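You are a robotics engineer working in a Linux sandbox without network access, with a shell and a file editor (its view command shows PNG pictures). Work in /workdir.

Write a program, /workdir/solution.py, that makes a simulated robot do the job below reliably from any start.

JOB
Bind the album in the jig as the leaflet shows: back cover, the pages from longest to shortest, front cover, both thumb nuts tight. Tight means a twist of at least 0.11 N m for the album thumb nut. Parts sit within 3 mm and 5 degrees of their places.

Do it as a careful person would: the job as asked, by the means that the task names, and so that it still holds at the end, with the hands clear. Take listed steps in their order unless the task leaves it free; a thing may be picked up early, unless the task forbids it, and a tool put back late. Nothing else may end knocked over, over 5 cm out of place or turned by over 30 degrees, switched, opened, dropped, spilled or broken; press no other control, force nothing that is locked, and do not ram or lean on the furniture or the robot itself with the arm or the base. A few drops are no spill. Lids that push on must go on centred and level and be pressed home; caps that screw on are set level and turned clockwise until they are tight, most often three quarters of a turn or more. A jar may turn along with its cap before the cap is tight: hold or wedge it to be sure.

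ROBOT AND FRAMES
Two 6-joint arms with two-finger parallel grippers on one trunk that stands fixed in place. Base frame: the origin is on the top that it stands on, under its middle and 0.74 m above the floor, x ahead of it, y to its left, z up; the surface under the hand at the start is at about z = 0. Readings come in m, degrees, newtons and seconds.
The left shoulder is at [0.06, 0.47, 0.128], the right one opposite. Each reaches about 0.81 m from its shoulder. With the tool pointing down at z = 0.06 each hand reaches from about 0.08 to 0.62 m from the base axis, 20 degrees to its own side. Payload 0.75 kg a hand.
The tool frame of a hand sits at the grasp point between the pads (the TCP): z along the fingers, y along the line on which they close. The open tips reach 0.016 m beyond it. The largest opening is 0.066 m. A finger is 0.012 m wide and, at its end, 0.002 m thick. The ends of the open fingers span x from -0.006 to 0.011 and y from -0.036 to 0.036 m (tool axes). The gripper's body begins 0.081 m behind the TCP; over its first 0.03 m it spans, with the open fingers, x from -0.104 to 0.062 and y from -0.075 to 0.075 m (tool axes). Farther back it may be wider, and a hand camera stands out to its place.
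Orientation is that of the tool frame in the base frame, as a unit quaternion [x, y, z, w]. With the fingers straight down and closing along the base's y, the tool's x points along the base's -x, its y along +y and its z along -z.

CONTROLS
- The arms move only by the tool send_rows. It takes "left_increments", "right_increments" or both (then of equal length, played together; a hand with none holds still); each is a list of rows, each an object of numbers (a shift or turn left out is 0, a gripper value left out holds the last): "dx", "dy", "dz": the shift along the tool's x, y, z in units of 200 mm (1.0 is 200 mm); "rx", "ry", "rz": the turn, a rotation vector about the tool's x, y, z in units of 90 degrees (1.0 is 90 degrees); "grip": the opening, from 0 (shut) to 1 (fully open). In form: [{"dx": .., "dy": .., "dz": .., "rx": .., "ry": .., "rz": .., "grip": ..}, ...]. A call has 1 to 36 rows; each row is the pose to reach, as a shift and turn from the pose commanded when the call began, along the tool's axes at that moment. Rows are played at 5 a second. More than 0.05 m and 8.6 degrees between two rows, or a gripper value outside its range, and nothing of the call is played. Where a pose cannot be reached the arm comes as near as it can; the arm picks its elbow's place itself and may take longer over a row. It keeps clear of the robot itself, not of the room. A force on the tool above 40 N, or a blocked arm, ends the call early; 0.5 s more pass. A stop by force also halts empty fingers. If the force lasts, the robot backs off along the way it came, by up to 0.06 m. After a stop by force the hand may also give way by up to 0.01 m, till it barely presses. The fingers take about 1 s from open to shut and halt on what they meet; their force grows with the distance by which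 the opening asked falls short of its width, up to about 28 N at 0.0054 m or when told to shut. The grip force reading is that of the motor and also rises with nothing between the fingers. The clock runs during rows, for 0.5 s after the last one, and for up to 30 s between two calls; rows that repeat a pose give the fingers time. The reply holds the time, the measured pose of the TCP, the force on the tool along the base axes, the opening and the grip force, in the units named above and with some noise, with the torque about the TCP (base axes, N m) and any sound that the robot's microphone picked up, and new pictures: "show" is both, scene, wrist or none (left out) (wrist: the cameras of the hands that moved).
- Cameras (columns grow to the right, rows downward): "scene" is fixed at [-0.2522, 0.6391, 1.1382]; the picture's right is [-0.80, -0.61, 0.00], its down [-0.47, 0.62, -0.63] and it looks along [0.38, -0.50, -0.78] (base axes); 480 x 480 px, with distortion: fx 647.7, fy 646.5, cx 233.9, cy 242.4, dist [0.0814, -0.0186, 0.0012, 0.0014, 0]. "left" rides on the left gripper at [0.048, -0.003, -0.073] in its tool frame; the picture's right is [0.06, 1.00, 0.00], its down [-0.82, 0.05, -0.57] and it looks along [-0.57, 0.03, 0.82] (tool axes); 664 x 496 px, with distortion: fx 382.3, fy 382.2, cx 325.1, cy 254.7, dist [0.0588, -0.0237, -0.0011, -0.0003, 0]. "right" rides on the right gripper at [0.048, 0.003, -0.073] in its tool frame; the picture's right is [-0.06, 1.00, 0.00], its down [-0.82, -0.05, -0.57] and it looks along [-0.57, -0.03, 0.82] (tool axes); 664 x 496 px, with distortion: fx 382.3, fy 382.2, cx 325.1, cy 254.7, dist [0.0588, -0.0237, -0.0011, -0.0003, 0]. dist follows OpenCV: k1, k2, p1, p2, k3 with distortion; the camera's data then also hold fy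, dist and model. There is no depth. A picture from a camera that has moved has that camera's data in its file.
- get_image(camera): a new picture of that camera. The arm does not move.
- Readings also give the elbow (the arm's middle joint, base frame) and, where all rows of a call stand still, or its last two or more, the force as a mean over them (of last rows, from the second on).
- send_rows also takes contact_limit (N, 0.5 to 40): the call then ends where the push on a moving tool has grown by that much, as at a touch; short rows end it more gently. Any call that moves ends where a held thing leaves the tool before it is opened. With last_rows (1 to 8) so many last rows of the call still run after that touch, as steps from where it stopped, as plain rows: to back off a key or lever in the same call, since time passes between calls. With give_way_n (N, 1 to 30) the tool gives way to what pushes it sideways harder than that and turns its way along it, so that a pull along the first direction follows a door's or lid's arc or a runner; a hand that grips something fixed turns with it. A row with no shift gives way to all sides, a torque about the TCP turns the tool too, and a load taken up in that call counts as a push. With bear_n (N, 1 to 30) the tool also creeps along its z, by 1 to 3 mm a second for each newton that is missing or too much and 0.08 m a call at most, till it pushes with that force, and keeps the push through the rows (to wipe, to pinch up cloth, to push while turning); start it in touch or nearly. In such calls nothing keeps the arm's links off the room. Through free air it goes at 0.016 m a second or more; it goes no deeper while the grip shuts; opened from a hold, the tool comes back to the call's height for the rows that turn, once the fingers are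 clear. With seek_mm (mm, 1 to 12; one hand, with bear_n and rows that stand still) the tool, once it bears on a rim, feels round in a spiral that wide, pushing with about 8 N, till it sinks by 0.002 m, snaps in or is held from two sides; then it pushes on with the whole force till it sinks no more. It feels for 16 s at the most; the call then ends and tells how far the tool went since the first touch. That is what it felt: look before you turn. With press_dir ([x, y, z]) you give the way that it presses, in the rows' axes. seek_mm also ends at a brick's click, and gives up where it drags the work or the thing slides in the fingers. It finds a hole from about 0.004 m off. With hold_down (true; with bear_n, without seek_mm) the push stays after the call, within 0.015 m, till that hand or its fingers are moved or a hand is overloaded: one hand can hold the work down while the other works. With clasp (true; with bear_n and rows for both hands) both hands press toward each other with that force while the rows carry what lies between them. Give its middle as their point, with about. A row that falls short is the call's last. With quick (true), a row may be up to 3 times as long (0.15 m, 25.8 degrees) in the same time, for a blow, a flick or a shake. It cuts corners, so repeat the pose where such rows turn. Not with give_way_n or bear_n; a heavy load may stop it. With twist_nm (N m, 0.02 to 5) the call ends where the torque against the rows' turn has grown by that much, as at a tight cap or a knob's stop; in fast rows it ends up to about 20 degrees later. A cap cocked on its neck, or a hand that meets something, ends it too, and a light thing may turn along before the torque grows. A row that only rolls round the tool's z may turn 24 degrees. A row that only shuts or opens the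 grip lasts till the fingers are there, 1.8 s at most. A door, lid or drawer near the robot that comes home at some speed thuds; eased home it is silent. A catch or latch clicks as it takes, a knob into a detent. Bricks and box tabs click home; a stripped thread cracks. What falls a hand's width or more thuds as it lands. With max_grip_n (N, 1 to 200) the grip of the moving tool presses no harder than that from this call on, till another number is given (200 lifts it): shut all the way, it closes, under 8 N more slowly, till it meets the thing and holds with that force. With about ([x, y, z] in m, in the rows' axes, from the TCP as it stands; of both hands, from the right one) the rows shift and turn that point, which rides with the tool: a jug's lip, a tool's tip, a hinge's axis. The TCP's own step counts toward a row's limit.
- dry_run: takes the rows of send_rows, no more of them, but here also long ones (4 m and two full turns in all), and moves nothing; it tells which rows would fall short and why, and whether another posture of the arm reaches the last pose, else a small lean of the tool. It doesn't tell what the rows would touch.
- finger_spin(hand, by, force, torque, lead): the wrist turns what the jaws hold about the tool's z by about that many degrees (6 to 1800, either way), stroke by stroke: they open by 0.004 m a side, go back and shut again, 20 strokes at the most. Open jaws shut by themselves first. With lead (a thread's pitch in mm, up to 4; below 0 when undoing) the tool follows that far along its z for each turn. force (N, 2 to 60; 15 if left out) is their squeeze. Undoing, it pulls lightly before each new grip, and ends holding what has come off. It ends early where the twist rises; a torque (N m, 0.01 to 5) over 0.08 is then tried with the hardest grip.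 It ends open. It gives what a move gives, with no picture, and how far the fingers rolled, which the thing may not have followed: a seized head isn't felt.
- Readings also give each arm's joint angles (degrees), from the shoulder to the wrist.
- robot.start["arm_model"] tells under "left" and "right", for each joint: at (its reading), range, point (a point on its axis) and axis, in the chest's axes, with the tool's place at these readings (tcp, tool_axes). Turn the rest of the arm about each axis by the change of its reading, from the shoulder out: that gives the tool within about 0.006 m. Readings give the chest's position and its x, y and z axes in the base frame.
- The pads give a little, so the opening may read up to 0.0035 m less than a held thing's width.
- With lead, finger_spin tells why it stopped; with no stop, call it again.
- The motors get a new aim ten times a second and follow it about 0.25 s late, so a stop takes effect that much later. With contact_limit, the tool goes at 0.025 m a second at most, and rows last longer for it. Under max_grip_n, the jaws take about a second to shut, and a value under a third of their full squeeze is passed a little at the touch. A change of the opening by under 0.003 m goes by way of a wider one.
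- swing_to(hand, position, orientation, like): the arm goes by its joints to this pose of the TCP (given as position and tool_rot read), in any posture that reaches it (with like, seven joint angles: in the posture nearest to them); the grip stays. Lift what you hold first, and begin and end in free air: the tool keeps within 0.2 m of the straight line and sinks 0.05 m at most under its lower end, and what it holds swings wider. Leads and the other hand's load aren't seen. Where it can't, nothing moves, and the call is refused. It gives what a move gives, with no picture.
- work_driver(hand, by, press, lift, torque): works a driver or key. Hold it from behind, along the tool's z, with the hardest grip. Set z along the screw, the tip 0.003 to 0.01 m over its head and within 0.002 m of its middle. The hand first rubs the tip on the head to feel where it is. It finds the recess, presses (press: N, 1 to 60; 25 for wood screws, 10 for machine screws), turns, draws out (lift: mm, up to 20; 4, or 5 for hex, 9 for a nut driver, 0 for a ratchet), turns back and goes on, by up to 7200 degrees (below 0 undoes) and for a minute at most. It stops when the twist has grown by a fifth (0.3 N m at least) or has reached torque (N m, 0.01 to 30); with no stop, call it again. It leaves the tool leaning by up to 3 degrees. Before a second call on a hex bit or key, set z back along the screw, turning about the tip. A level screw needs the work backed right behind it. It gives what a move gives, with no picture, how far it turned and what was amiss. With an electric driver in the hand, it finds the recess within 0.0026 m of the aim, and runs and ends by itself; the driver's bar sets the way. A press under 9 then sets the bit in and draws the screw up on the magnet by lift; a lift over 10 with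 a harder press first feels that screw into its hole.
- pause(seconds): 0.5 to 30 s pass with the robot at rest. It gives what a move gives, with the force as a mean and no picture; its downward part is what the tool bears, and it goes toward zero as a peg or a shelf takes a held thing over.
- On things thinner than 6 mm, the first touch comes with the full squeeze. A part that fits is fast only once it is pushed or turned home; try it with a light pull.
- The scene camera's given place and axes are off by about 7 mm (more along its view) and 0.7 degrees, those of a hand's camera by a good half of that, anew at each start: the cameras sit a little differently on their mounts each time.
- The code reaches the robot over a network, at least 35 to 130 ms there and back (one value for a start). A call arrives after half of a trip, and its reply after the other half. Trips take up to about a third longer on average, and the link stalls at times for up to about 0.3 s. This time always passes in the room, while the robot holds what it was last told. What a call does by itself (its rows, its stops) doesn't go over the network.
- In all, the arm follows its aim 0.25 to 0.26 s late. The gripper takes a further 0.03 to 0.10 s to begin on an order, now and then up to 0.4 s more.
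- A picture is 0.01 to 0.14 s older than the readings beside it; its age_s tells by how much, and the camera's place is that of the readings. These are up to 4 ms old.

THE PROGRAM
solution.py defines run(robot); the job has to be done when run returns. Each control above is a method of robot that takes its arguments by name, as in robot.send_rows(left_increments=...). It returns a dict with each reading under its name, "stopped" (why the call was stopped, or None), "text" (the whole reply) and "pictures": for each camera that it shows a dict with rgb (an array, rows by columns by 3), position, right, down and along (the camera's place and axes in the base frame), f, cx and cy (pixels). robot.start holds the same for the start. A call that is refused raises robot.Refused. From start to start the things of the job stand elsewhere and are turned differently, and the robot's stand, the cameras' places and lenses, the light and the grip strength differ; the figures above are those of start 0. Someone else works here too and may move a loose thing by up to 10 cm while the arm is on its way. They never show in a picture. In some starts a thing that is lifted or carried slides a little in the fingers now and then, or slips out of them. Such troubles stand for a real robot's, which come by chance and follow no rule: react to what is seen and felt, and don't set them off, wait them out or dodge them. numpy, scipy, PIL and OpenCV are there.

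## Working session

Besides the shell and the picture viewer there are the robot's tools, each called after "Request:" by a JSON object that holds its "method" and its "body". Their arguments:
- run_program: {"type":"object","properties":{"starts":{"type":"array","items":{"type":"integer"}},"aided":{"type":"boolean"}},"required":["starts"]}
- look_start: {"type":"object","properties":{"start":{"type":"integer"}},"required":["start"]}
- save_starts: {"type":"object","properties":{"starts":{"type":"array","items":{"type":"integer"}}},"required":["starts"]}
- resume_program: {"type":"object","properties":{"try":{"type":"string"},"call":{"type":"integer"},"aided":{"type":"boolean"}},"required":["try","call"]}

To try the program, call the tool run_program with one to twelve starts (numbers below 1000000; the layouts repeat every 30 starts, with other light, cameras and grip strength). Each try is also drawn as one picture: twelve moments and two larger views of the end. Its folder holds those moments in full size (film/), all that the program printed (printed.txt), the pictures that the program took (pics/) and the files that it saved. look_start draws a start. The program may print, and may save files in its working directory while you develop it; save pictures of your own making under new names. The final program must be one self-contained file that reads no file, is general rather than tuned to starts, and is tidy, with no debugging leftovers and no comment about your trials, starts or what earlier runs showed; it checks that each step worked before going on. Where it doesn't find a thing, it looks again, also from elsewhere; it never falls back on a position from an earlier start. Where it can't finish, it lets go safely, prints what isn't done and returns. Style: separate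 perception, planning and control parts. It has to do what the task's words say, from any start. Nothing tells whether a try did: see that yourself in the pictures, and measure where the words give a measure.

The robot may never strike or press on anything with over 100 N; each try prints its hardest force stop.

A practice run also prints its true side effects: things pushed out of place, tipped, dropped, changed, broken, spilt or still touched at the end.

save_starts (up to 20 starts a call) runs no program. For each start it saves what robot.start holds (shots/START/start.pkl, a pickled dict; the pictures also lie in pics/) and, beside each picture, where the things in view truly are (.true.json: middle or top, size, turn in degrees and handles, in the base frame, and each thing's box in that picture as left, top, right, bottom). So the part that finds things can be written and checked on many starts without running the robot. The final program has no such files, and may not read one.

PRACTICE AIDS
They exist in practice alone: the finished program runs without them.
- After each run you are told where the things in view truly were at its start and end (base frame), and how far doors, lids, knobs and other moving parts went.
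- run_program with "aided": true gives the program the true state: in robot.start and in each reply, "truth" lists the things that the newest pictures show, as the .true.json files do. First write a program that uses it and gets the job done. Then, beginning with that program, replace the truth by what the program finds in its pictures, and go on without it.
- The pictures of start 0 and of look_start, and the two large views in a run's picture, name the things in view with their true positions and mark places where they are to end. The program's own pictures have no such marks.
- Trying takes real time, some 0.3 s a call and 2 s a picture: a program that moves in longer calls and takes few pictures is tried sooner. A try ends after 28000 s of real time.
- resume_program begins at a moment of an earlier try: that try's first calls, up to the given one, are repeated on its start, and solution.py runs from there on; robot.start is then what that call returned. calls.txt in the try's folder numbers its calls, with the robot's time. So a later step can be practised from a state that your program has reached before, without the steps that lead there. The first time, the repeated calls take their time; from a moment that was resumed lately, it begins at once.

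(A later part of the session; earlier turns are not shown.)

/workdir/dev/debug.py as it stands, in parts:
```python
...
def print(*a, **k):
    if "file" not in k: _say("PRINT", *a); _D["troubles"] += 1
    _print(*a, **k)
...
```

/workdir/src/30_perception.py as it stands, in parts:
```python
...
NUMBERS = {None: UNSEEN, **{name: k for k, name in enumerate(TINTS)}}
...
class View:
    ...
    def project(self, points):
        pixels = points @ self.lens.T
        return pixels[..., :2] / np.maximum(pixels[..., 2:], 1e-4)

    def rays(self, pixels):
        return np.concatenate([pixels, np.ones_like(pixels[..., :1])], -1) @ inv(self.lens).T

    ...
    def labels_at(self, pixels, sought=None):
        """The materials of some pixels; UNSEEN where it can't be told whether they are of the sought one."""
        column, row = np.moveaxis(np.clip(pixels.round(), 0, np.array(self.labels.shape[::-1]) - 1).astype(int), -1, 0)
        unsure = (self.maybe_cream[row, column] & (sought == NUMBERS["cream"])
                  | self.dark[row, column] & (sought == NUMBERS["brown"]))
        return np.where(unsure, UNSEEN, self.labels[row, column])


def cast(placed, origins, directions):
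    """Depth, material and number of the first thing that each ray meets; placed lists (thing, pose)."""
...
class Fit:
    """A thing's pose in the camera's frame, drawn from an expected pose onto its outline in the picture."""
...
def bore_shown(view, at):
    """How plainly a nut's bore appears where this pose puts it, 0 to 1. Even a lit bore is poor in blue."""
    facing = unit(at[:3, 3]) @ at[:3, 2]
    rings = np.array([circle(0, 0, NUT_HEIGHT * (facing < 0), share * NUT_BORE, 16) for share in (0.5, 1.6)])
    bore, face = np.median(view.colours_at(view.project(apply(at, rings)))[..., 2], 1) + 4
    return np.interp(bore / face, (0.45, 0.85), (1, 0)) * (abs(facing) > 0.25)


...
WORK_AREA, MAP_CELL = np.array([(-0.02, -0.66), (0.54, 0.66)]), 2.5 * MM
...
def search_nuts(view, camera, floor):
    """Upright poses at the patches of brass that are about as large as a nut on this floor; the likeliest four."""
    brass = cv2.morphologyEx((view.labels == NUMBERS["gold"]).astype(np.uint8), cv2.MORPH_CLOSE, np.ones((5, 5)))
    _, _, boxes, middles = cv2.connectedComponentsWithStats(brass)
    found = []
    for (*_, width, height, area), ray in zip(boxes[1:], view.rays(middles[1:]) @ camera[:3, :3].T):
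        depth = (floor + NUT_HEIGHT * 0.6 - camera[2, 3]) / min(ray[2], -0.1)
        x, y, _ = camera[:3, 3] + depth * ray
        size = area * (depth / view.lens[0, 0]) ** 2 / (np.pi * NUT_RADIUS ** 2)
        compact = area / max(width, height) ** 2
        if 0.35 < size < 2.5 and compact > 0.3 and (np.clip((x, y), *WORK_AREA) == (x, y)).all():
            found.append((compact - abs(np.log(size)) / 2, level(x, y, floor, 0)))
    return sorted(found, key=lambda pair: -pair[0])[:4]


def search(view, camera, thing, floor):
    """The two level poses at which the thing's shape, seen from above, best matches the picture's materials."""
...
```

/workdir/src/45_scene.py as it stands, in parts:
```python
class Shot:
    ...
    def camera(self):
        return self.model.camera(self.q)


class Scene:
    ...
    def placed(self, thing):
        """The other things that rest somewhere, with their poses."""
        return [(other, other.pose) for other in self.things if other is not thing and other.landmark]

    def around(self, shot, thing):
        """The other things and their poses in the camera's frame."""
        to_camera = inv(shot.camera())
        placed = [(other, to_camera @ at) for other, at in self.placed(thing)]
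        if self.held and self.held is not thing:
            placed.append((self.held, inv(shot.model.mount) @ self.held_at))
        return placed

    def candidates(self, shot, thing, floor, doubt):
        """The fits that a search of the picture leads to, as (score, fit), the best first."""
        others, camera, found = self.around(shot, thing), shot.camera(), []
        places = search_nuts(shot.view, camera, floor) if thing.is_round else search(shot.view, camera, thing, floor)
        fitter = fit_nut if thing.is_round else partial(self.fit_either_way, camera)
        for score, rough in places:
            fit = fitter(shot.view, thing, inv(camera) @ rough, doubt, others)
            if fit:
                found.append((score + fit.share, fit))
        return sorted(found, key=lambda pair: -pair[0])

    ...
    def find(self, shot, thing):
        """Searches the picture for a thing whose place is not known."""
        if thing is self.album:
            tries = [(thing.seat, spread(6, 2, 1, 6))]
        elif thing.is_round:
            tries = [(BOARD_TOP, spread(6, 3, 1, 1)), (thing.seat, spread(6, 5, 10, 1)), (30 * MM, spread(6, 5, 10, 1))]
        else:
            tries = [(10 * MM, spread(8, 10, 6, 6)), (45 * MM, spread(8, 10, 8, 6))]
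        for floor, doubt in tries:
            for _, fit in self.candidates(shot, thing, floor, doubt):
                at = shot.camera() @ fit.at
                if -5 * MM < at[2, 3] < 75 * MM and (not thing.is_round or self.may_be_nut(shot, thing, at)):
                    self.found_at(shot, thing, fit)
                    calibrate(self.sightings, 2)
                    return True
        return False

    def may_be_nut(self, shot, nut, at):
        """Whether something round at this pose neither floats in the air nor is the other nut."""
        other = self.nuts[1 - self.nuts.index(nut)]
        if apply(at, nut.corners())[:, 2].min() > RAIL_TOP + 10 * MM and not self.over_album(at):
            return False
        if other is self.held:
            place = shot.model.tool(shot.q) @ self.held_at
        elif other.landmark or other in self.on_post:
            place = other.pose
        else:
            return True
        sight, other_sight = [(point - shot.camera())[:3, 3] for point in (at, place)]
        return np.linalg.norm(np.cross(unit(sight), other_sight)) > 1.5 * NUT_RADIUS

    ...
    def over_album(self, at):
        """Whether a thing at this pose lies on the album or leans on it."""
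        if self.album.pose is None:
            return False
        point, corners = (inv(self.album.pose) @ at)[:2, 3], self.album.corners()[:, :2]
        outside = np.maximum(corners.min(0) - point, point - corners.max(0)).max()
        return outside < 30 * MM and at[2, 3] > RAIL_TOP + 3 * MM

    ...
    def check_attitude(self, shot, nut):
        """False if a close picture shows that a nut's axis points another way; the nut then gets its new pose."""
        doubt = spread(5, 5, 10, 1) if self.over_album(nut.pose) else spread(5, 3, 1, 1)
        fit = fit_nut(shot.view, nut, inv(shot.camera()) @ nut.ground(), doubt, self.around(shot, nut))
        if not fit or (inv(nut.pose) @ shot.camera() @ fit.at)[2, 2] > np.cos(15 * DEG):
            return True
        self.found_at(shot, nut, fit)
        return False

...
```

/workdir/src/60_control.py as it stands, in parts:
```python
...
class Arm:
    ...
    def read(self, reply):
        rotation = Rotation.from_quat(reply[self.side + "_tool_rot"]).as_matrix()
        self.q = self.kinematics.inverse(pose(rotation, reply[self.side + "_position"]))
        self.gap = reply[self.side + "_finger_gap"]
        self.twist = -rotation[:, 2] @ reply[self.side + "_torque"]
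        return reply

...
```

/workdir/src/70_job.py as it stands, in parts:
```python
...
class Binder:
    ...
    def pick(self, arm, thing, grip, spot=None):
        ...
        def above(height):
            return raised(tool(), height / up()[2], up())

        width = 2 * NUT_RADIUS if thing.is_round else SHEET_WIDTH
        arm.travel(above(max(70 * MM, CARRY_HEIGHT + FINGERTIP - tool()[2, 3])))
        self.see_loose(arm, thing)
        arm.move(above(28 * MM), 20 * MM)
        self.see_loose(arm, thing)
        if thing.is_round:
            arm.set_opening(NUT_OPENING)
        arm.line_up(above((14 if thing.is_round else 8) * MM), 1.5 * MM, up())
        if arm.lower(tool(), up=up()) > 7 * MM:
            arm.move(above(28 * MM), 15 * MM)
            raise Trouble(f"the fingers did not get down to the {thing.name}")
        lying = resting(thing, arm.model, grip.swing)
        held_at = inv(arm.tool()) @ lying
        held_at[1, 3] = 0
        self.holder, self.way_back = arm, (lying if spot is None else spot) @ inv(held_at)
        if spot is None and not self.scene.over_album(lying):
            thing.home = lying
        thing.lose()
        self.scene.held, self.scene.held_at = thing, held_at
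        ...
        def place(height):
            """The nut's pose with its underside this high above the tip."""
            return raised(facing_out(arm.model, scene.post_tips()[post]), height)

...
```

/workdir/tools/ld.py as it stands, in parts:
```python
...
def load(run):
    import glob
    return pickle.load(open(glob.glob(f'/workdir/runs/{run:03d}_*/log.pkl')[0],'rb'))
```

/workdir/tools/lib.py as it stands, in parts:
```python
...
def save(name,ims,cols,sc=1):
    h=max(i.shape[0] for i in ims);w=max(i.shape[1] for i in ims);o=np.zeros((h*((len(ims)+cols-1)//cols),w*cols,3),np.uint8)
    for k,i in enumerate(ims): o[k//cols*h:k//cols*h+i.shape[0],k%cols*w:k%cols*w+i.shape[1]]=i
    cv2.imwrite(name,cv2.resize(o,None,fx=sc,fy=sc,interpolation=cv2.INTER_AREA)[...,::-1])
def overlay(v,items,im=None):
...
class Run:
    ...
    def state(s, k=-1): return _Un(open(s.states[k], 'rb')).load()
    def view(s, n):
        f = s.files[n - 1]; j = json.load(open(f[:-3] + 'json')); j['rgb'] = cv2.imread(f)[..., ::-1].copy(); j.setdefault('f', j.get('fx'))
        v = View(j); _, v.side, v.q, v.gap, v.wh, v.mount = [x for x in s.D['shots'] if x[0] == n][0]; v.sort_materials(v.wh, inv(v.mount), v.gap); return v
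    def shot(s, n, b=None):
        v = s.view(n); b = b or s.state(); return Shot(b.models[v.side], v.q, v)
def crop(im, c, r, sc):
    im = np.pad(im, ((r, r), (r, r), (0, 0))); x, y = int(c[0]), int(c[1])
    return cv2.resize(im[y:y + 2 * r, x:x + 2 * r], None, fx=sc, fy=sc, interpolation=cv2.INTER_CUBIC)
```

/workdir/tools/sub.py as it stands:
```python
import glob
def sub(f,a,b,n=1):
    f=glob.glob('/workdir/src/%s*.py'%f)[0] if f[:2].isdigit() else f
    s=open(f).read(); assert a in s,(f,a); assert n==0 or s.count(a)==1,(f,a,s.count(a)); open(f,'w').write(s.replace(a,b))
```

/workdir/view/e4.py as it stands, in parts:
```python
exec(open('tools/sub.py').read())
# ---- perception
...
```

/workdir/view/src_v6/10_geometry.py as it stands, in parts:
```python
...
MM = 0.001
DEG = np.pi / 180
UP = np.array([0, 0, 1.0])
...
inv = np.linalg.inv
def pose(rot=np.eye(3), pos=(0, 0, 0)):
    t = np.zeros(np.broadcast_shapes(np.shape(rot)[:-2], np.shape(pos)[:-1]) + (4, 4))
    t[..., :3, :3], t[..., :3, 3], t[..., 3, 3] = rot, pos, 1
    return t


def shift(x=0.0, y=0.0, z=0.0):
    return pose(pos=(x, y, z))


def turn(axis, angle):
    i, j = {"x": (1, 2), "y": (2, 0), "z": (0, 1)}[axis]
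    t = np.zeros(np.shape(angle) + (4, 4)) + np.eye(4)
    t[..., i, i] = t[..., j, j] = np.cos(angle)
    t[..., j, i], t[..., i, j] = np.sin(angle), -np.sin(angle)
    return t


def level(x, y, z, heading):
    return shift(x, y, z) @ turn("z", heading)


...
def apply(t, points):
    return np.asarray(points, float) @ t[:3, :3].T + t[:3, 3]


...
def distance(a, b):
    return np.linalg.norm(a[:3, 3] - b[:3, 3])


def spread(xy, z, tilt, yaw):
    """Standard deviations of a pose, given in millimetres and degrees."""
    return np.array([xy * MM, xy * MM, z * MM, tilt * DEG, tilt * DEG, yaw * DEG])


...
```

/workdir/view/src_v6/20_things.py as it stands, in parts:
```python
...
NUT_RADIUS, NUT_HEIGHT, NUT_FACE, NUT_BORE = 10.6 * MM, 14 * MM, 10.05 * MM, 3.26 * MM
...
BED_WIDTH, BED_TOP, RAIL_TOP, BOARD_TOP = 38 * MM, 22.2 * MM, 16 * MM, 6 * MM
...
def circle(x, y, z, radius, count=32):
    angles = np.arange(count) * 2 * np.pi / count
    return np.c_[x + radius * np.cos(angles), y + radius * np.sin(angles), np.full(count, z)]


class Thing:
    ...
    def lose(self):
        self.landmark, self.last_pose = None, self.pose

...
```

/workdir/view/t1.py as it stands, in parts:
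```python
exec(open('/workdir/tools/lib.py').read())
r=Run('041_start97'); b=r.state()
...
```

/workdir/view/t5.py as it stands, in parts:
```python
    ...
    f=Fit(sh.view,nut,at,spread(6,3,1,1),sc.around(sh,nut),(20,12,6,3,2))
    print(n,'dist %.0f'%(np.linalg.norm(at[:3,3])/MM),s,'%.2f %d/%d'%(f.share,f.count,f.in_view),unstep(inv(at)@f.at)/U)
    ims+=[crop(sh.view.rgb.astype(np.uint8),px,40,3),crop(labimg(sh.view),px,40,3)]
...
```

View /workdir/view/a.png

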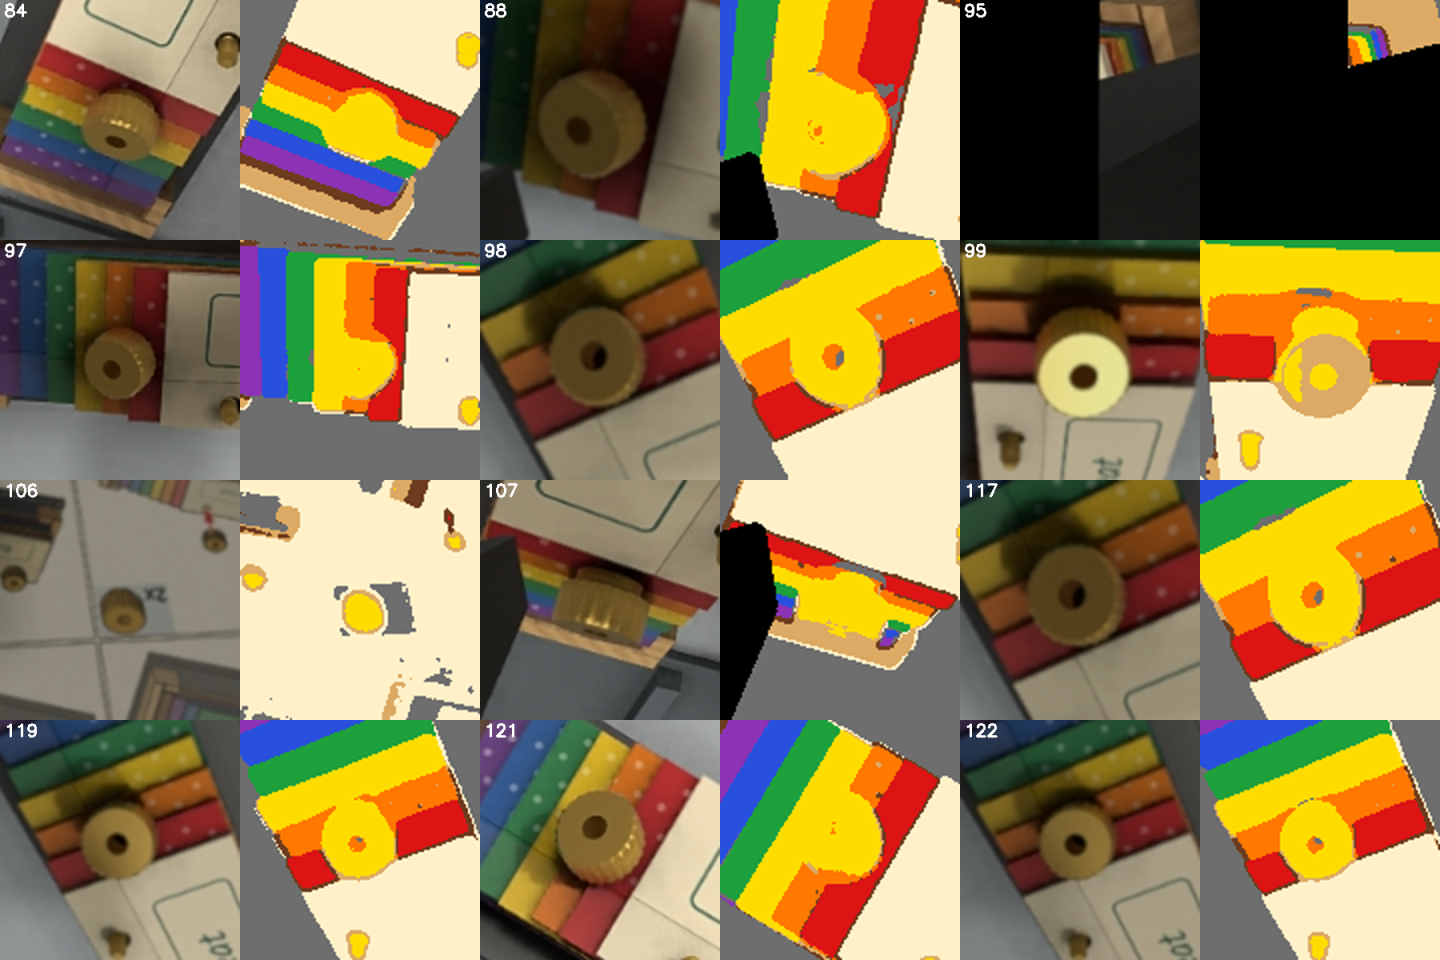

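```bash
cd /workdir && sed -n 744,756p runs/041_start97/log.txt | cut -c1-220; ls shots | head -40 | tr '\n' ' '; python3 - <<'E'
import json,glob
for f in sorted(glob.glob('/workdir/shots/*/pics/*scene*.true.json'))[:40]:
    j=json.load(open(f)); 
    L=j if isinstance(j,list) else j.get('things',j)
    for t in L:
        if 'leaflet' in t['name']: print(f.split('/')[3], {k:v for k,v in t.items() if k not in('name','box')})
E
cat src/10_geometry.py | sed -n 1,134p | grep -n -A3 "def is_upright\|def lean_of\|def level\|def flat\|def spread"
```

```text
[827.3 c506 p107]   noticed [('front cover', array([236.39,  54.95,  44.71, -89.98,   0.  ]))] misfits [0.44]
[827.3 c506 p107]   album [236.38  54.96  44.9  -89.96   0.04]
[827.3 c506 p107] PICK first thumb nut left [547.27  31.27  10.09   2.41  18.69] grip [  4.04   0.   -22.55   0.   -25.     0.  ] cost 3.0 lean 0
[831.0 c507 p107]   move l to [520.01  55.81 102.63 138.01  25.  ] err [-23.16 -19.56  23.52   2.    -1.22   2.18] F [-28.9, 18.2, 14.6]
[832.1 c509 p108]   find first thumb nut pic 108 False
[832.1 c509 p108]     fit first thumb nut 0.27 25/45 d [ 2.62 -2.63 -1.88 -1.86  9.72 -0.5 ] sd [2.33 1.09 1.03 0.9  0.82 2.99]
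[832.1 c509 p108]   noticed [] misfits []
[832.1 c509 p108] PRINT the first thumb nut is not seen where it was
[838.2 c510 p108]   move l to [300.  40. 200. 180.  12.] err [15.8   5.64  5.39  1.26 -1.03 -1.78] F [-7.9, 11.1, -5.5]
[839.3 c512 p109]   find first thumb nut pic 109 False
[842.7 c513 p109]   move l to [300. 200. 200. 180.  12.] err [ 3.69 -0.36 -7.48 -0.08  0.35 -0.19] F [6.5, -6.2, 2.4]
[843.8 c515 p110]   find first thumb nut pic 110 False
[846.7 c516 p110]   move l to [300. 360. 200. 180.  12.] err [ 2.02 -0.39 -2.26  0.    0.49 -0.15] F [6.0, -3.4, 1.7]
0 1 10 11 12 13 14 15 16 17 18 19 2 20 21 22 23 24 25 26 27 28 29 3 4 5 6 7 8 9 0 {'centre': [0.564, -0.035, 0.133], 'size': [0.42, 0.193, 0.265], 'yaw': -90.0, 'tilt': 0, 'foot_top_z': [0.0, 0.265]}
1 {'centre': [0.569, -0.062, 0.133], 'size': [0.42, 0.193, 0.265], 'yaw': -92.0, 'tilt': 0, 'foot_top_z': [0.0, 0.265]}
10 {'centre': [0.58, -0.036, 0.133], 'size': [0.42, 0.193, 0.265], 'yaw': -92.0, 'tilt': 0, 'foot_top_z': [0.0, 0.265]}
11 {'centre': [0.627, -0.064, 0.133], 'size': [0.42, 0.193, 0.265], 'yaw': -88.0, 'tilt': 0, 'foot_top_z': [0.0, 0.265]}
12 {'centre': [0.578, -0.051, 0.133], 'size': [0.42, 0.193, 0.265], 'yaw': -88.0, 'tilt': 0, 'foot_top_z': [0.0, 0.265]}
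13 {'centre': [0.582, -0.049, 0.133], 'size': [0.42, 0.193, 0.265], 'yaw': -88.0, 'tilt': 0, 'foot_top_z': [0.0, 0.265]}
14 {'centre': [0.582, -0.027, 0.133], 'size': [0.42, 0.193, 0.265], 'yaw': -88.0, 'tilt': 0, 'foot_top_z': [0.0, 0.265]}
15 {'centre': [0.613, -0.069, 0.133], 'size': [0.42, 0.193, 0.265], 'yaw': -87.0, 'tilt': 0, 'foot_top_z': [0.0, 0.265]}
16 {'centre': [0.581, -0.01, 0.133], 'size': [0.42, 0.193, 0.265], 'yaw': -89.0, 'tilt': 0, 'foot_top_z': [0.0, 0.265]}
17 {'centre': [0.575, -0.027, 0.133], 'size': [0.42, 0.193, 0.265], 'yaw': -92.0, 'tilt': 0, 'foot_top_z': [0.0, 0.265]}
18 {'centre': [0.635, 0.052, 0.133], 'size': [0.42, 0.193, 0.265], 'yaw': -91.0, 'tilt': 0, 'foot_top_z': [0.0, 0.265]}
19 {'centre': [0.567, -0.065, 0.133], 'size': [0.42, 0.193, 0.265], 'yaw': -87.0, 'tilt': 0, 'foot_top_z': [0.0, 0.265]}
2 {'centre': [0.627, 0.058, 0.133], 'size': [0.42, 0.193, 0.265], 'yaw': -92.0, 'tilt': 0, 'foot_top_z': [0.0, 0.265]}
20 {'centre': [0.526, 0.04, 0.133], 'size': [0.42, 0.193, 0.265], 'yaw': -94.0, 'tilt': 0, 'foot_top_z': [0.0, 0.265]}
21 {'centre': [0.566, -0.064, 0.133], 'size': [0.42, 0.193, 0.265], 'yaw': -88.0, 'tilt': 0, 'foot_top_z': [0.0, 0.265]}
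22 {'centre': [0.529, -0.075, 0.133], 'size': [0.42, 0.193, 0.265], 'yaw': -88.0, 'tilt': 0, 'foot_top_z': [0.0, 0.265]}
23 {'centre': [0.623, -0.042, 0.133], 'size': [0.42, 0.193, 0.265], 'yaw': -89.0, 'tilt': 0, 'foot_top_z': [0.0, 0.265]}
24 {'centre': [0.534, 0.023, 0.133], 'size': [0.42, 0.193, 0.265], 'yaw': -91.0, 'tilt': 0, 'foot_top_z': [0.0, 0.265]}
25 {'centre': [0.571, -0.036, 0.133], 'size': [0.42, 0.193, 0.265], 'yaw': -90.0, 'tilt': 0, 'foot_top_z': [0.0, 0.265]}
26 {'centre': [0.615, 0.082, 0.133], 'size': [0.42, 0.193, 0.265], 'yaw': -92.0, 'tilt': 0, 'foot_top_z': [0.0, 0.265]}
27 {'centre': [0.575, -0.014, 0.133], 'size': [0.42, 0.193, 0.265], 'yaw': -93.0, 'tilt': 0, 'foot_top_z': [0.0, 0.265]}
28 {'centre': [0.62, -0.031, 0.133], 'size': [0.42, 0.193, 0.265], 'yaw': -87.0, 'tilt': 0, 'foot_top_z': [0.0, 0.265]}
29 {'centre': [0.527, -0.071, 0.133], 'size': [0.42, 0.193, 0.265], 'yaw': -90.0, 'tilt': 0, 'foot_top_z': [0.0, 0.265]}
3 {'centre': [0.581, 0.08, 0.133], 'size': [0.42, 0.193, 0.265], 'yaw': -89.0, 'tilt': 0, 'foot_top_z': [0.0, 0.265]}
4 {'centre': [0.533, 0.038, 0.133], 'size': [0.42, 0.193, 0.265], 'yaw': -89.0, 'tilt': 0, 'foot_top_z': [0.0, 0.265]}
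5 {'centre': [0.583, -0.024, 0.133], 'size': [0.42, 0.193, 0.265], 'yaw': -90.0, 'tilt': 0, 'foot_top_z': [0.0, 0.265]}
6 {'centre': [0.566, -0.081, 0.133], 'size': [0.42, 0.193, 0.265], 'yaw': -90.0, 'tilt': 0, 'foot_top_z': [0.0, 0.265]}
7 {'centre': [0.536, 0.006, 0.133], 'size': [0.42, 0.193, 0.265], 'yaw': -89.0, 'tilt': 0, 'foot_top_z': [0.0, 0.265]}
8 {'centre': [0.625, -0.03, 0.133], 'size': [0.42, 0.193, 0.265], 'yaw': -90.0, 'tilt': 0, 'foot_top_z': [0.0, 0.265]}
9 {'centre': [0.585, -0.086, 0.133], 'size': [0.42, 0.193, 0.265], 'yaw': -89.0, 'tilt': 0, 'foot_top_z': [0.0, 0.265]}
40:def level(x, y, z, heading):
41-    return shift(x, y, z) @ turn("z", heading)
42-
43-
--
66:def flat(t, z=0.0):
67-    """The level pose at this height, right under or over a pose."""
68-    return level(*t[:2, 3], z, heading_of(t))
69-
--
75:def lean_of(t):
76-    return np.arccos(np.clip(abs(t[2, 2]), 0, 1))
77-
78-
79:def is_upright(t):
80-    return t[2, 2] > np.cos(45 * DEG)
81-
82-
--
87:def spread(xy, z, tilt, yaw):
88-    """Standard deviations of a pose, given in millimetres and degrees."""
89-    return np.array([xy * MM, xy * MM, z * MM, tilt * DEG, tilt * DEG, yaw * DEG])
90-
```

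```bash
cd /workdir && cat src/60_control.py
```

```text
# ======================================================================================
# Control: moving one arm to true poses through its soft, sticky joints
# ======================================================================================

class Trouble(Exception):
    """A step did not work out."""


class Arm:
    TRAIL = np.array([0.18, 0.47, 0.36, 0.08, 0.08, 0.25]) * DEG            # of a moving joint behind its aim
    ONWARD_ERROR = np.array([0.03, 0.04, 0.05, 0.05, 0.05, 0.1]) * DEG      # of a step that keeps its way
    REVERSAL_ERROR = np.array([0.06, 0.2, 0.15, 0.12, 0.12, 0.2]) * DEG
    LEARNING = np.array([0.7, 0.5, 0.5, 0.5, 0.5, 0.7])
    CARE = spread(0.4, 1.5, 0.3, 0.4)                                       # errors of the fingers that weigh alike
    FULL_OPENING = 66 * MM

    def __init__(self, robot, side):
        self.robot, self.side = robot, side
        start = robot.start
        self.kinematics = Kinematics(start["arm_model"][side], np.array(start["chest position"]))
        self.read(start)
        picture = start["pictures"][side]
        axes = Rotation.from_matrix(np.array([picture[key] for key in ("right", "down", "along")]).T)
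        mount = inv(self.kinematics.forward(self.q)) @ pose(axes.as_matrix(), picture["position"])
        self.model = ArmModel(self.kinematics, mount)
        self.aim, self.way, self.bias = self.q.copy(), np.zeros(6), np.zeros(6)
        self.white, self.parked = None, False

    def read(self, reply):
        rotation = Rotation.from_quat(reply[self.side + "_tool_rot"]).as_matrix()
        self.q = self.kinematics.inverse(pose(rotation, reply[self.side + "_position"]))
        self.gap = reply[self.side + "_finger_gap"]
        self.twist = -rotation[:, 2] @ reply[self.side + "_torque"]
        return reply

    def tool(self):
        return self.model.tool(self.q)

    def holds(self):
        """Whether something keeps the shut fingers apart."""
        return self.gap > 10 * MM

    def rest(self, seconds):
        self.read(self.robot.pause(seconds=seconds))

    def picture(self):
        self.rest(0.5)
        return View(self.robot.get_image(camera=self.side)["pictures"][self.side])

    def shot(self, view, q, gap):
        view.sort_materials(self.white, inv(self.model.mount), gap)
        return Shot(self.model, q, view)

    def look(self):
        view = self.picture()
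        return self.shot(view, self.q, self.gap)

    def send(self, rows, **options):
        self.parked = False
        try:
            reply = self.read(self.robot.send_rows(**{self.side + "_increments": rows}, **options))
        except self.robot.Refused as reason:
            raise Trouble(f"a move of the {self.side} arm was refused: {reason}")
        if reply["stopped"]:
            self.aim, self.way = self.q.copy(), np.zeros(6)
            raise Trouble(f"the {self.side} arm stopped: {reply['stopped']}")

    def follow(self, path, **options):
        """Leads the aim through up to 36 poses."""
        rows = unstep(inv(self.kinematics.forward(self.aim)) @ path)
        for before, row in zip(rows, rows[1:]):
            if before[3:] @ row[3:] < -1:
                row[3:] -= 2 * np.pi * unit(row[3:])
        rows /= np.repeat((0.2, 90 * DEG), 3)
        self.send([dict(zip(("dx", "dy", "dz", "rx", "ry", "rz"), map(float, row))) for row in rows], **options)
        self.aim = self.kinematics.inverse(path[-1])

    def set_opening(self, gap):
        self.send([{"grip": float(np.clip(gap / self.FULL_OPENING, 0, 1))}] * 2)

    def drive(self, aim, stride):
        """Moves the aim there in a straight line, easing in and out, by at most this much a row."""
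        origin = self.aim
        ends = self.kinematics.forward(np.array([origin, aim]))
        swing = abs(aim - origin)[[0, 3, 5]].sum() + abs((aim - origin)[[1, 2, 4]].sum())
        length = max(distance(*ends) / stride, swing / (7 * DEG))
        shares = np.interp(np.linspace(0, 1, int(length * 1.25) + 2)[1:], (0, 0.2, 0.8, 1), (0, 0.125, 0.875, 1))
        path = self.kinematics.forward(origin + shares[:, None] * (aim - origin))
        path[:, :3, 3] = ends[0, :3, 3] + shares[:, None] * (ends[1] - ends[0])[:3, 3]
        path = np.concatenate([path, path[-1:]])
        for first in range(0, len(path), 36):
            self.follow(path[first:first + 36])

    def lag(self, q, way):
        """How far the joints rest behind their aims after moving this way; the shoulder's lag goes with its load."""
        angles = q * self.kinematics.sense
        load = np.sin(angles[1] + self.kinematics.crook) + np.sin(angles[1] + angles[2])
        lag = self.TRAIL * way
        lag[1] = load * (lag[1] - 1.05 * DEG * self.kinematics.sense[1])
        return lag

    def goal_for(self, tool):
        """Joint readings for a pose, and which joints are to move.

        A joint stays put where that promises less error, unless it has to turn that way for going down anyhow."""
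        exact = self.model.readings_for(tool)
        down = self.model.readings_for(raised(tool, -10 * MM)) - exact
        tips = self.kinematics.forward(exact + 1e-6 * np.eye(7, 6, -1)) @ shift(z=FINGERTIP)
        slopes = (unstep(inv(tips[0]) @ tips[1:]) / 1e-6 / self.CARE).T
        choices = []
        for moving in map(np.array, product((False, True), repeat=6)):
            change = np.where(moving, 0, self.q - exact)
            change[moving] = -np.linalg.pinv(slopes[:, moving]) @ slopes @ change
            way = np.sign(exact + change - self.q)
            onward = (way == self.way) | (way * down > 0.1 * DEG)
            errors = slopes * np.where(onward, self.ONWARD_ERROR, self.REVERSAL_ERROR) * moving
            cost = np.linalg.norm(np.r_[slopes @ change, errors.ravel(), change / (3 * DEG)])
            choices.append((cost, exact + change, moving))
        return min(choices, key=lambda choice: choice[0])[1:]

    def move(self, tool, stride=35 * MM):
        """One move to a pose. Each joint's aim leads by its lag, and by what else it has lately fallen short."""
        goal, moving = self.goal_for(tool)
        self.bias += self.LEARNING * (self.aim - self.q - self.lag(self.q, self.way) - self.bias)
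        self.way = np.where(moving, np.sign(goal - self.q), self.way)
        lead = np.clip(self.bias + self.lag(goal, self.way), -2.5 * DEG, 2.5 * DEG)
        self.drive(np.where(moving, goal + lead, self.aim), stride)

    def miss(self, tool, up):
        """How far the fingers are beside a pose, a turn counting at 30 mm, and how far above it."""
        now = self.tool()
        off = (now - tool)[:3, 3]
        return np.linalg.norm(np.r_[np.cross(off, up), 30 * MM * unstep(inv(now) @ tool)[3:]]), off @ up

    def lower(self, tool, stride=7 * MM, up=UP):
        """Goes down to a pose in short, corrected steps; returns how far above it something held the hand up."""
        stuck = 0
        while stuck < 2:
            height = self.miss(tool, up)[1]
            if height < 1 * MM:
                break
            wanted = height / np.ceil(height / stride)
            self.move(raised(tool, height - wanted, up), 8 * MM)
            stuck = stuck + 1 if height - self.miss(tool, up)[1] < 0.3 * wanted else 0
        return self.miss(tool, up)[1]

    def line_up(self, tool, tolerance, up=UP):
        """Creeps down towards a pose until the fingers are right above it. Joints that keep their way run true."""
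        for _ in range(4):
            self.lower(raised(tool, 5 * MM, up), up=up)
            for _ in range(6):
                beside, height = self.miss(tool, up)
                if beside < tolerance:
                    return
                if height < 0.5 * MM:
                    break
                self.move(raised(tool, height - 1.5 * MM, up))
            self.move(raised(tool, 20 * MM, up))
        raise Trouble(f"the {self.side} hand could not be lined up")

    def rise(self, height):
        """Lifts the TCP straight up to at least this height."""
        tool = self.tool()
        if tool[2, 3] < height - 3 * MM:
            self.move(raised(tool, height - tool[2, 3]), 15 * MM)

    def withdraw(self, gap):
        """Opens the fingers this far, draws them up and then opens them fully."""
        self.set_opening(gap)
        self.rise(VIEW_HEIGHT)
        if gap < self.FULL_OPENING:
            self.set_opening(self.FULL_OPENING)

    def travel(self, tool, depth=FINGERTIP):
        """Goes to a pose in free air; depth is how far the fingers or their load reach down below the TCP."""
        if np.linalg.norm((self.tool() - tool)[:2, 3]) > 15 * MM:
            self.rise(CARRY_HEIGHT + depth)
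        self.move(tool)

    def park(self):
        if not self.parked:
            self.travel(parking_pose(self.side))
            self.parked = True


class Stroke:
    """One turn of the wrist round a nut, to and fro.

    The wrist's lead bears the weight of the camera, so it turns with the hand; the arm's lead does not."""

    PUSH, REST = 5.5 * MM, 2 * MM   # how far the aim lies beyond the fingers: to press a little, or not

    def __init__(self, arm):
        self.arm, self.angle, self.sunk = arm, 0.0, 0.0
        self.lead = arm.aim - arm.q - arm.lag(arm.q, arm.way) + arm.lag(arm.q, 0)
        self.start = arm.kinematics.forward(arm.q)
        self.sag = inv(self.start) @ arm.kinematics.forward(arm.q + self.lead * (0, 0, 0, 1, 1, 0))

    def go(self, angles, depths):
        kinematics = self.arm.kinematics
        poses = self.start @ turn("z", np.array(angles)) @ pose(pos=np.outer(depths, (0, 0, 1))) @ self.sag
        aims = kinematics.inverse(poses) + self.lead * (1, 1, 1, 0, 0, 0)
        self.angle, self.arm.way = angles[-1], np.zeros(6)
        self.arm.follow(kinematics.forward(aims), quick=True)

    def steps_to(self, angle):
        return np.linspace(self.angle, angle, int(abs(angle - self.angle) / (22 * DEG)) + 2)[1:]

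    def turn_free(self, angle):
        """Turns the open fingers to this angle; returns the twist that is read."""
        angles = self.steps_to(angle)
        self.go(angles, np.full(len(angles), self.sunk + self.REST))
        return self.arm.twist

    def screw(self, angle):
        """Turns clockwise by this much and follows the thread with a light push; returns the twist that is read."""
        angles = self.steps_to(self.angle + angle)
        depths = angles / (2 * np.pi) * THREAD_PITCH
        self.sunk = depths[-1]
        self.go(angles, depths + self.PUSH)
        return self.arm.twist

    def let_go(self):
        self.turn_free(self.angle)
        self.arm.set_opening(NUT_OPENING)
```

```bash
cd /workdir && mkdir -p view/src_v7 && cp src/*.py view/src_v7/ && cat > view/e1.py <<'E'
exec(open('tools/sub.py').read())
sub('30','''    """Upright poses at the patches of brass that are about as large as a nut on this floor; the likeliest four."""
    brass = cv2.morphologyEx((view.labels == NUMBERS["gold"]).astype(np.uint8), cv2.MORPH_CLOSE, np.ones((5, 5)))
    _, _, boxes, middles = cv2.connectedComponentsWithStats(brass)
    found = []
    for (*_, width, height, area), ray in zip(boxes[1:], view.rays(middles[1:]) @ camera[:3, :3].T):
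        depth = (floor + NUT_HEIGHT * 0.6 - camera[2, 3]) / min(ray[2], -0.1)
        x, y, _ = camera[:3, 3] + depth * ray
        size = area * (depth / view.lens[0, 0]) ** 2 / (np.pi * NUT_RADIUS ** 2)
        compact = area / max(width, height) ** 2
        if 0.35 < size < 2.5 and compact > 0.3 and (np.clip((x, y), *WORK_AREA) == (x, y)).all():
            found.append((compact - abs(np.log(size)) / 2, level(x, y, floor, 0)))
    return sorted(found, key=lambda pair: -pair[0])[:4]
''','''    """Upright poses where a disc about as large as a nut on this floor just fits into the brass; the likeliest four."""
    brass = cv2.morphologyEx((view.labels == NUMBERS["gold"]).astype(np.uint8), cv2.MORPH_CLOSE, np.ones((5, 5)))
    cv2.drawContours(brass, cv2.findContours(brass, cv2.RETR_EXTERNAL, cv2.CHAIN_APPROX_SIMPLE)[0], -1, 1, cv2.FILLED)
    room = cv2.distanceTransform(brass, cv2.DIST_L2, 5)
    peaks = (room == cv2.dilate(room, np.ones((21, 21)))) & (room > 4)
    middles = cv2.connectedComponentsWithStats(peaks.astype(np.uint8))[3][1:]
    found = []
    for (column, row), ray in zip(middles.round().astype(int), view.rays(middles) @ camera[:3, :3].T):
        depth = (floor + NUT_HEIGHT * 0.6 - camera[2, 3]) / min(ray[2], -0.1)
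        x, y, _ = camera[:3, 3] + depth * ray
        size = room[row, column] * depth / view.lens[0, 0] / NUT_RADIUS
        if 0.55 < size < 1.5 and (np.clip((x, y), *WORK_AREA) == (x, y)).all():
            found.append((-abs(np.log(size)), level(x, y, floor, 0)))
    return sorted(found, key=lambda pair: -pair[0])[:4]
''')
sub('45','''        places = search_nuts(shot.view, camera, floor) if thing.is_round else search(shot.view, camera, thing, floor)
        fitter = fit_nut if thing.is_round else partial(self.fit_either_way, camera)
''','''        if thing.is_round:
            places = [place for place in search_nuts(shot.view, camera, floor) if self.may_be_nut(shot, thing, place[1])]
        else:
            places = search(shot.view, camera, thing, floor)
        fitter = fit_nut if thing.is_round else partial(self.fit_either_way, camera)
''')
sub('45','''            tries = [(BOARD_TOP, spread(6, 3, 1, 1)), (thing.seat, spread(6, 5, 10, 1)), (30 * MM, spread(6, 5, 10, 1))]
''','''            tries = [(BOARD_TOP, spread(6, 3, 1, 1))] + [(z * MM, spread(6, 3, 10, 1)) for z in (48, 39, 28)]
''')
sub('45','''        """Whether something round at this pose neither floats in the air nor is the other nut."""
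        other = self.nuts[1 - self.nuts.index(nut)]
        if apply(at, nut.corners())[:, 2].min() > RAIL_TOP + 10 * MM and not self.over_album(at):
            return False
''','''        """Whether something round at this pose rests on what is under it, and is neither a print nor the other nut."""
        other, corners = self.nuts[1 - self.nuts.index(nut)], apply(at, nut.corners())
        (x, y, _), bottom = corners.mean(0), corners[:, 2].min()
        surface = max(BOARD_TOP, 1 - cast(self.placed(nut), circle(x, y, 1, 6 * MM, 8), -UP)[0].min())
        beside = shot.view.project(apply(inv(shot.camera()), circle(x, y, bottom, 3 * NUT_RADIUS)))
        on_leaflet = not self.over_album(at) and np.mean(shot.view.labels_at(beside) == NUMBERS["cream"]) > 0.3
        if abs(bottom - surface) > 11 * MM or on_leaflet:
            return False
''')
sub('45','''        if not fit or (inv(nut.pose) @ shot.camera() @ fit.at)[2, 2] > np.cos(15 * DEG):
            return True
''','''        at = shot.camera() @ fit.at if fit else nut.pose
        if at[:3, 2] @ nut.pose[:3, 2] > np.cos(15 * DEG) or not self.may_be_nut(shot, nut, at):
            return True
''')
E
python3 view/e1.py; cat > view/t2.py <<'E'
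import sys
exec(open('/workdir/tools/lib.py').read())
import copy
def _p(t): return np.r_[t[:3, 3] / MM, np.degrees(np.arccos(t[2,2])), np.degrees(np.arctan2(t[1,2],t[0,2]))].round(0)
tag=sys.argv[1]; r=Run(tag); k=int(sys.argv[2]); lo,hi=int(sys.argv[3]),int(sys.argv[4])
for n in range(lo,min(hi,r.D['pics'])+1):
    b=r.state(k); sc=b.scene; nut=[p for p in b.to_do if p.is_round][0]; nut.lose(); sc.held=None
    s=r.shot(n,b); t0=time.time()
    ok=sc.find(s,nut)
    if ok: print(n, _p(nut.pose), 'mid', apply(nut.pose,[0,0,7*MM])/MM, 'dist %.0f'%(distance(s.camera(),nut.pose)/MM), '%.1fs'%(time.time()-t0))
E
python3 view/t2.py 041_start97 -2 84 122; for t in 040_start8 040_start5; do echo $t; grep -E "STEP|DROP" runs/$t/log.txt | tail -4; ls runs/$t | grep state | tail -3; tail -3 runs/$t/log.txt | cut -c1-30; done
```

```text
84 [238.  -9.  46.  22. -91.] mid [237.99 -11.6   52.32] dist 238 1.3s
85 [239. -10.  45.  23. -91.] mid [238.57 -12.72  51.23] dist 221 2.3s
86 [ 248.  -11.   49.   86. -158.] mid [241.28 -13.69  49.35] dist 192 1.1s
87 [ 236.  -18.   55.    0. -172.] mid [236.37 -18.45  62.21] dist 198 2.6s
89 [230. -14.  53.  86.   4.] mid [236.93 -13.95  53.1 ] dist 177 4.1s
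97 [ 244.   -6.   49.   87. -125.] mid [240.46 -11.26  49.21] dist 257 2.3s
100 [235. -14.  53.  25. -75.] mid [235.64 -16.86  59.39] dist 215 2.3s
101 [230. -21.  59.  98.  57.] mid [233.92 -15.29  58.15] dist 177 2.3s
102 [ 240.  -12.   50.   27. -102.] mid [239.83 -14.97  56.68] dist 186 2.6s
103 [238.  -9.  46.  23. -90.] mid [238.35 -12.02  52.28] dist 224 2.4s
104 [239. -10.  45.  23. -91.] mid [238.75 -12.36  51.89] dist 194 1.3s
105 [243. -17.  54.  83. 141.] mid [237.38 -12.98  54.54] dist 188 2.4s
106 [ 244.   -7.   47.   79. -139.] mid [239.01 -11.47  47.88] dist 243 2.4s
116 [ 243.   -8.   57.   92. -149.] mid [236.59 -12.07  57.26] dist 249 1.1s
117 [230. -16.  52.  99.  21.] mid [236.88 -13.62  50.61] dist 190 5.2s
119 [236. -13.  51.  25. -84.] mid [236.2  -16.16  57.57] dist 225 2.2s
121 [237.  -9.  46.  23. -76.] mid [237.89 -12.06  52.46] dist 214 1.2s
122 [235. -14.  53.  24. -76.] mid [235.6  -17.21  58.9 ] dist 224 2.3s
040_start8
[864.2 c581 p106] STEP first thumb nut
[899.4 c604 p110] DROP first thumb nut 0.83 [352.94 -57.77  87.12  54.28   1.55]
[952.0 c633 p117] STEP first thumb nut
[1050.3 c698 p131] STEP first thumb nut
state_0581.pkl
state_0633.pkl
state_0698.pkl
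[1066.7 c705 p133] cal left [-
[1066.7 c705 p133] cal right [
[1066.7 c705 p133] cpu 114.588
040_start5
[609.1 c394 p74] STEP red page
[666.0 c437 p82] STEP front cover
[715.0 c478 p90] STEP first thumb nut
[750.2 c501 p94] DROP first thumb nut 0.54 [ 259.72 -118.32   86.08   59.69    0.46]
state_0394.pkl
state_0437.pkl
state_0478.pkl
[890.2 c575 p115] cal left [-0
[890.2 c575 p115] cal right [ 
[890.2 c575 p115] cpu 93.10964
```

```bash
cd /workdir && cat > view/t3.py <<'E'
import sys
exec(open('/workdir/tools/lib.py').read())
def _p(t): return np.r_[t[:3, 3] / MM, np.degrees(np.arccos(t[2,2])), np.degrees(np.arctan2(t[1,2],t[0,2]))].round(0)
r=Run('041_start97'); b=r.state(-1); sc=b.scene; nut=sc.nuts[0]; nut.lose()
T=shift(.238,-.009,.045)@turn('x',22*DEG)
ims=[]
for n in (84,86,87,88,89,97,98,99,100,101,102,105,116,117,119,120):
    s=r.shot(n,b); oth=sc.around(s,nut); out=[]
    for reaches,d in (((20,12,6,3,2),spread(6,3,10,1)),((12,6,3,2),spread(5,2,4,1))):
        f=Fit(s.view,nut,inv(s.camera())@T,d,oth,reaches)
        out.append('%s %.2f %d b%.1f'%(_p(s.camera()@f.at),f.share,f.count,bore_shown(s.view,f.at)))
    print(n,*out,sep=' | ')
    c=s.view.project(apply(f.at,np.array([0,0,7*MM])))
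    im=overlay(s.view,[(nut,f.at,oth)])
    a=crop(im,c,40,4); cv2.putText(a,str(n),(5,20),0,0.7,(255,255,255),2); ims.append(a)
save('view/a.png',ims,4,0.9)
E
python3 view/t3.py
```

```text
84 | [238.  -9.  46.  23. -91.] 0.93 83 b1.0 | [238.  -9.  45.  22. -90.] 0.87 86 b1.0
86 | [ 246.  -17.   35.   16. -180.] 0.00 0 b0.0 | [238. -10.  44.  23. -90.] 0.91 63 b1.0
87 | [ 237.  -13.   56.   22. -101.] 0.83 71 b1.0 | [237. -13.  52.  20. -92.] 0.71 60 b1.0
88 | [237. -10.  48.  24. -87.] 0.81 62 b1.0 | [237. -10.  47.  24. -89.] 0.82 64 b1.0
89 | [238. -11.  48.  24. -76.] 0.53 42 b1.0 | [239. -11.  46.  22. -89.] 0.67 48 b1.0
97 | [ 238.   -9.   47.   23. -103.] 0.71 62 b1.0 | [237.  -9.  46.  24. -92.] 0.80 70 b1.0
98 | [ 237.  -14.   57.   18. -109.] 0.77 63 b1.0 | [238. -11.  47.  24. -89.] 0.67 56 b1.0
99 | [234.   4.  35.  61. -49.] 0.00 0 b0.0 | [238. -10.  44.  21. -90.] 0.75 78 b1.0
100 | [237. -12.  49.  25. -88.] 0.84 77 b1.0 | [238. -11.  47.  24. -97.] 0.87 80 b1.0
101 | [236. -10.  47.  25. -88.] 0.78 59 b1.0 | [237. -10.  46.  25. -88.] 0.75 58 b1.0
102 | [239. -11.  48.  26. -97.] 0.86 80 b1.0 | [238. -10.  46.  25. -94.] 0.80 76 b1.0
105 | [ 245.  -12.   36.   16. -105.] 0.00 0 b1.0 | [238.  -9.  45.  23. -91.] 0.79 64 b1.0
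116 | [236.  -9.  47.  25. -89.] 0.83 72 b1.0 | [237.  -9.  46.  24. -90.] 0.81 71 b1.0
117 | [ 237.  -14.   57.   18. -114.] 0.77 60 b1.0 | [238. -11.  47.  24. -89.] 0.77 62 b1.0
119 | [237. -11.  49.  27. -92.] 0.90 83 b1.0 | [238. -11.  48.  25. -93.] 0.86 80 b1.0
120 | [239. -13.  56.   9. -59.] 0.61 43 b1.0 | [238. -10.  45.  25. -87.] 0.76 56 b1.0
```

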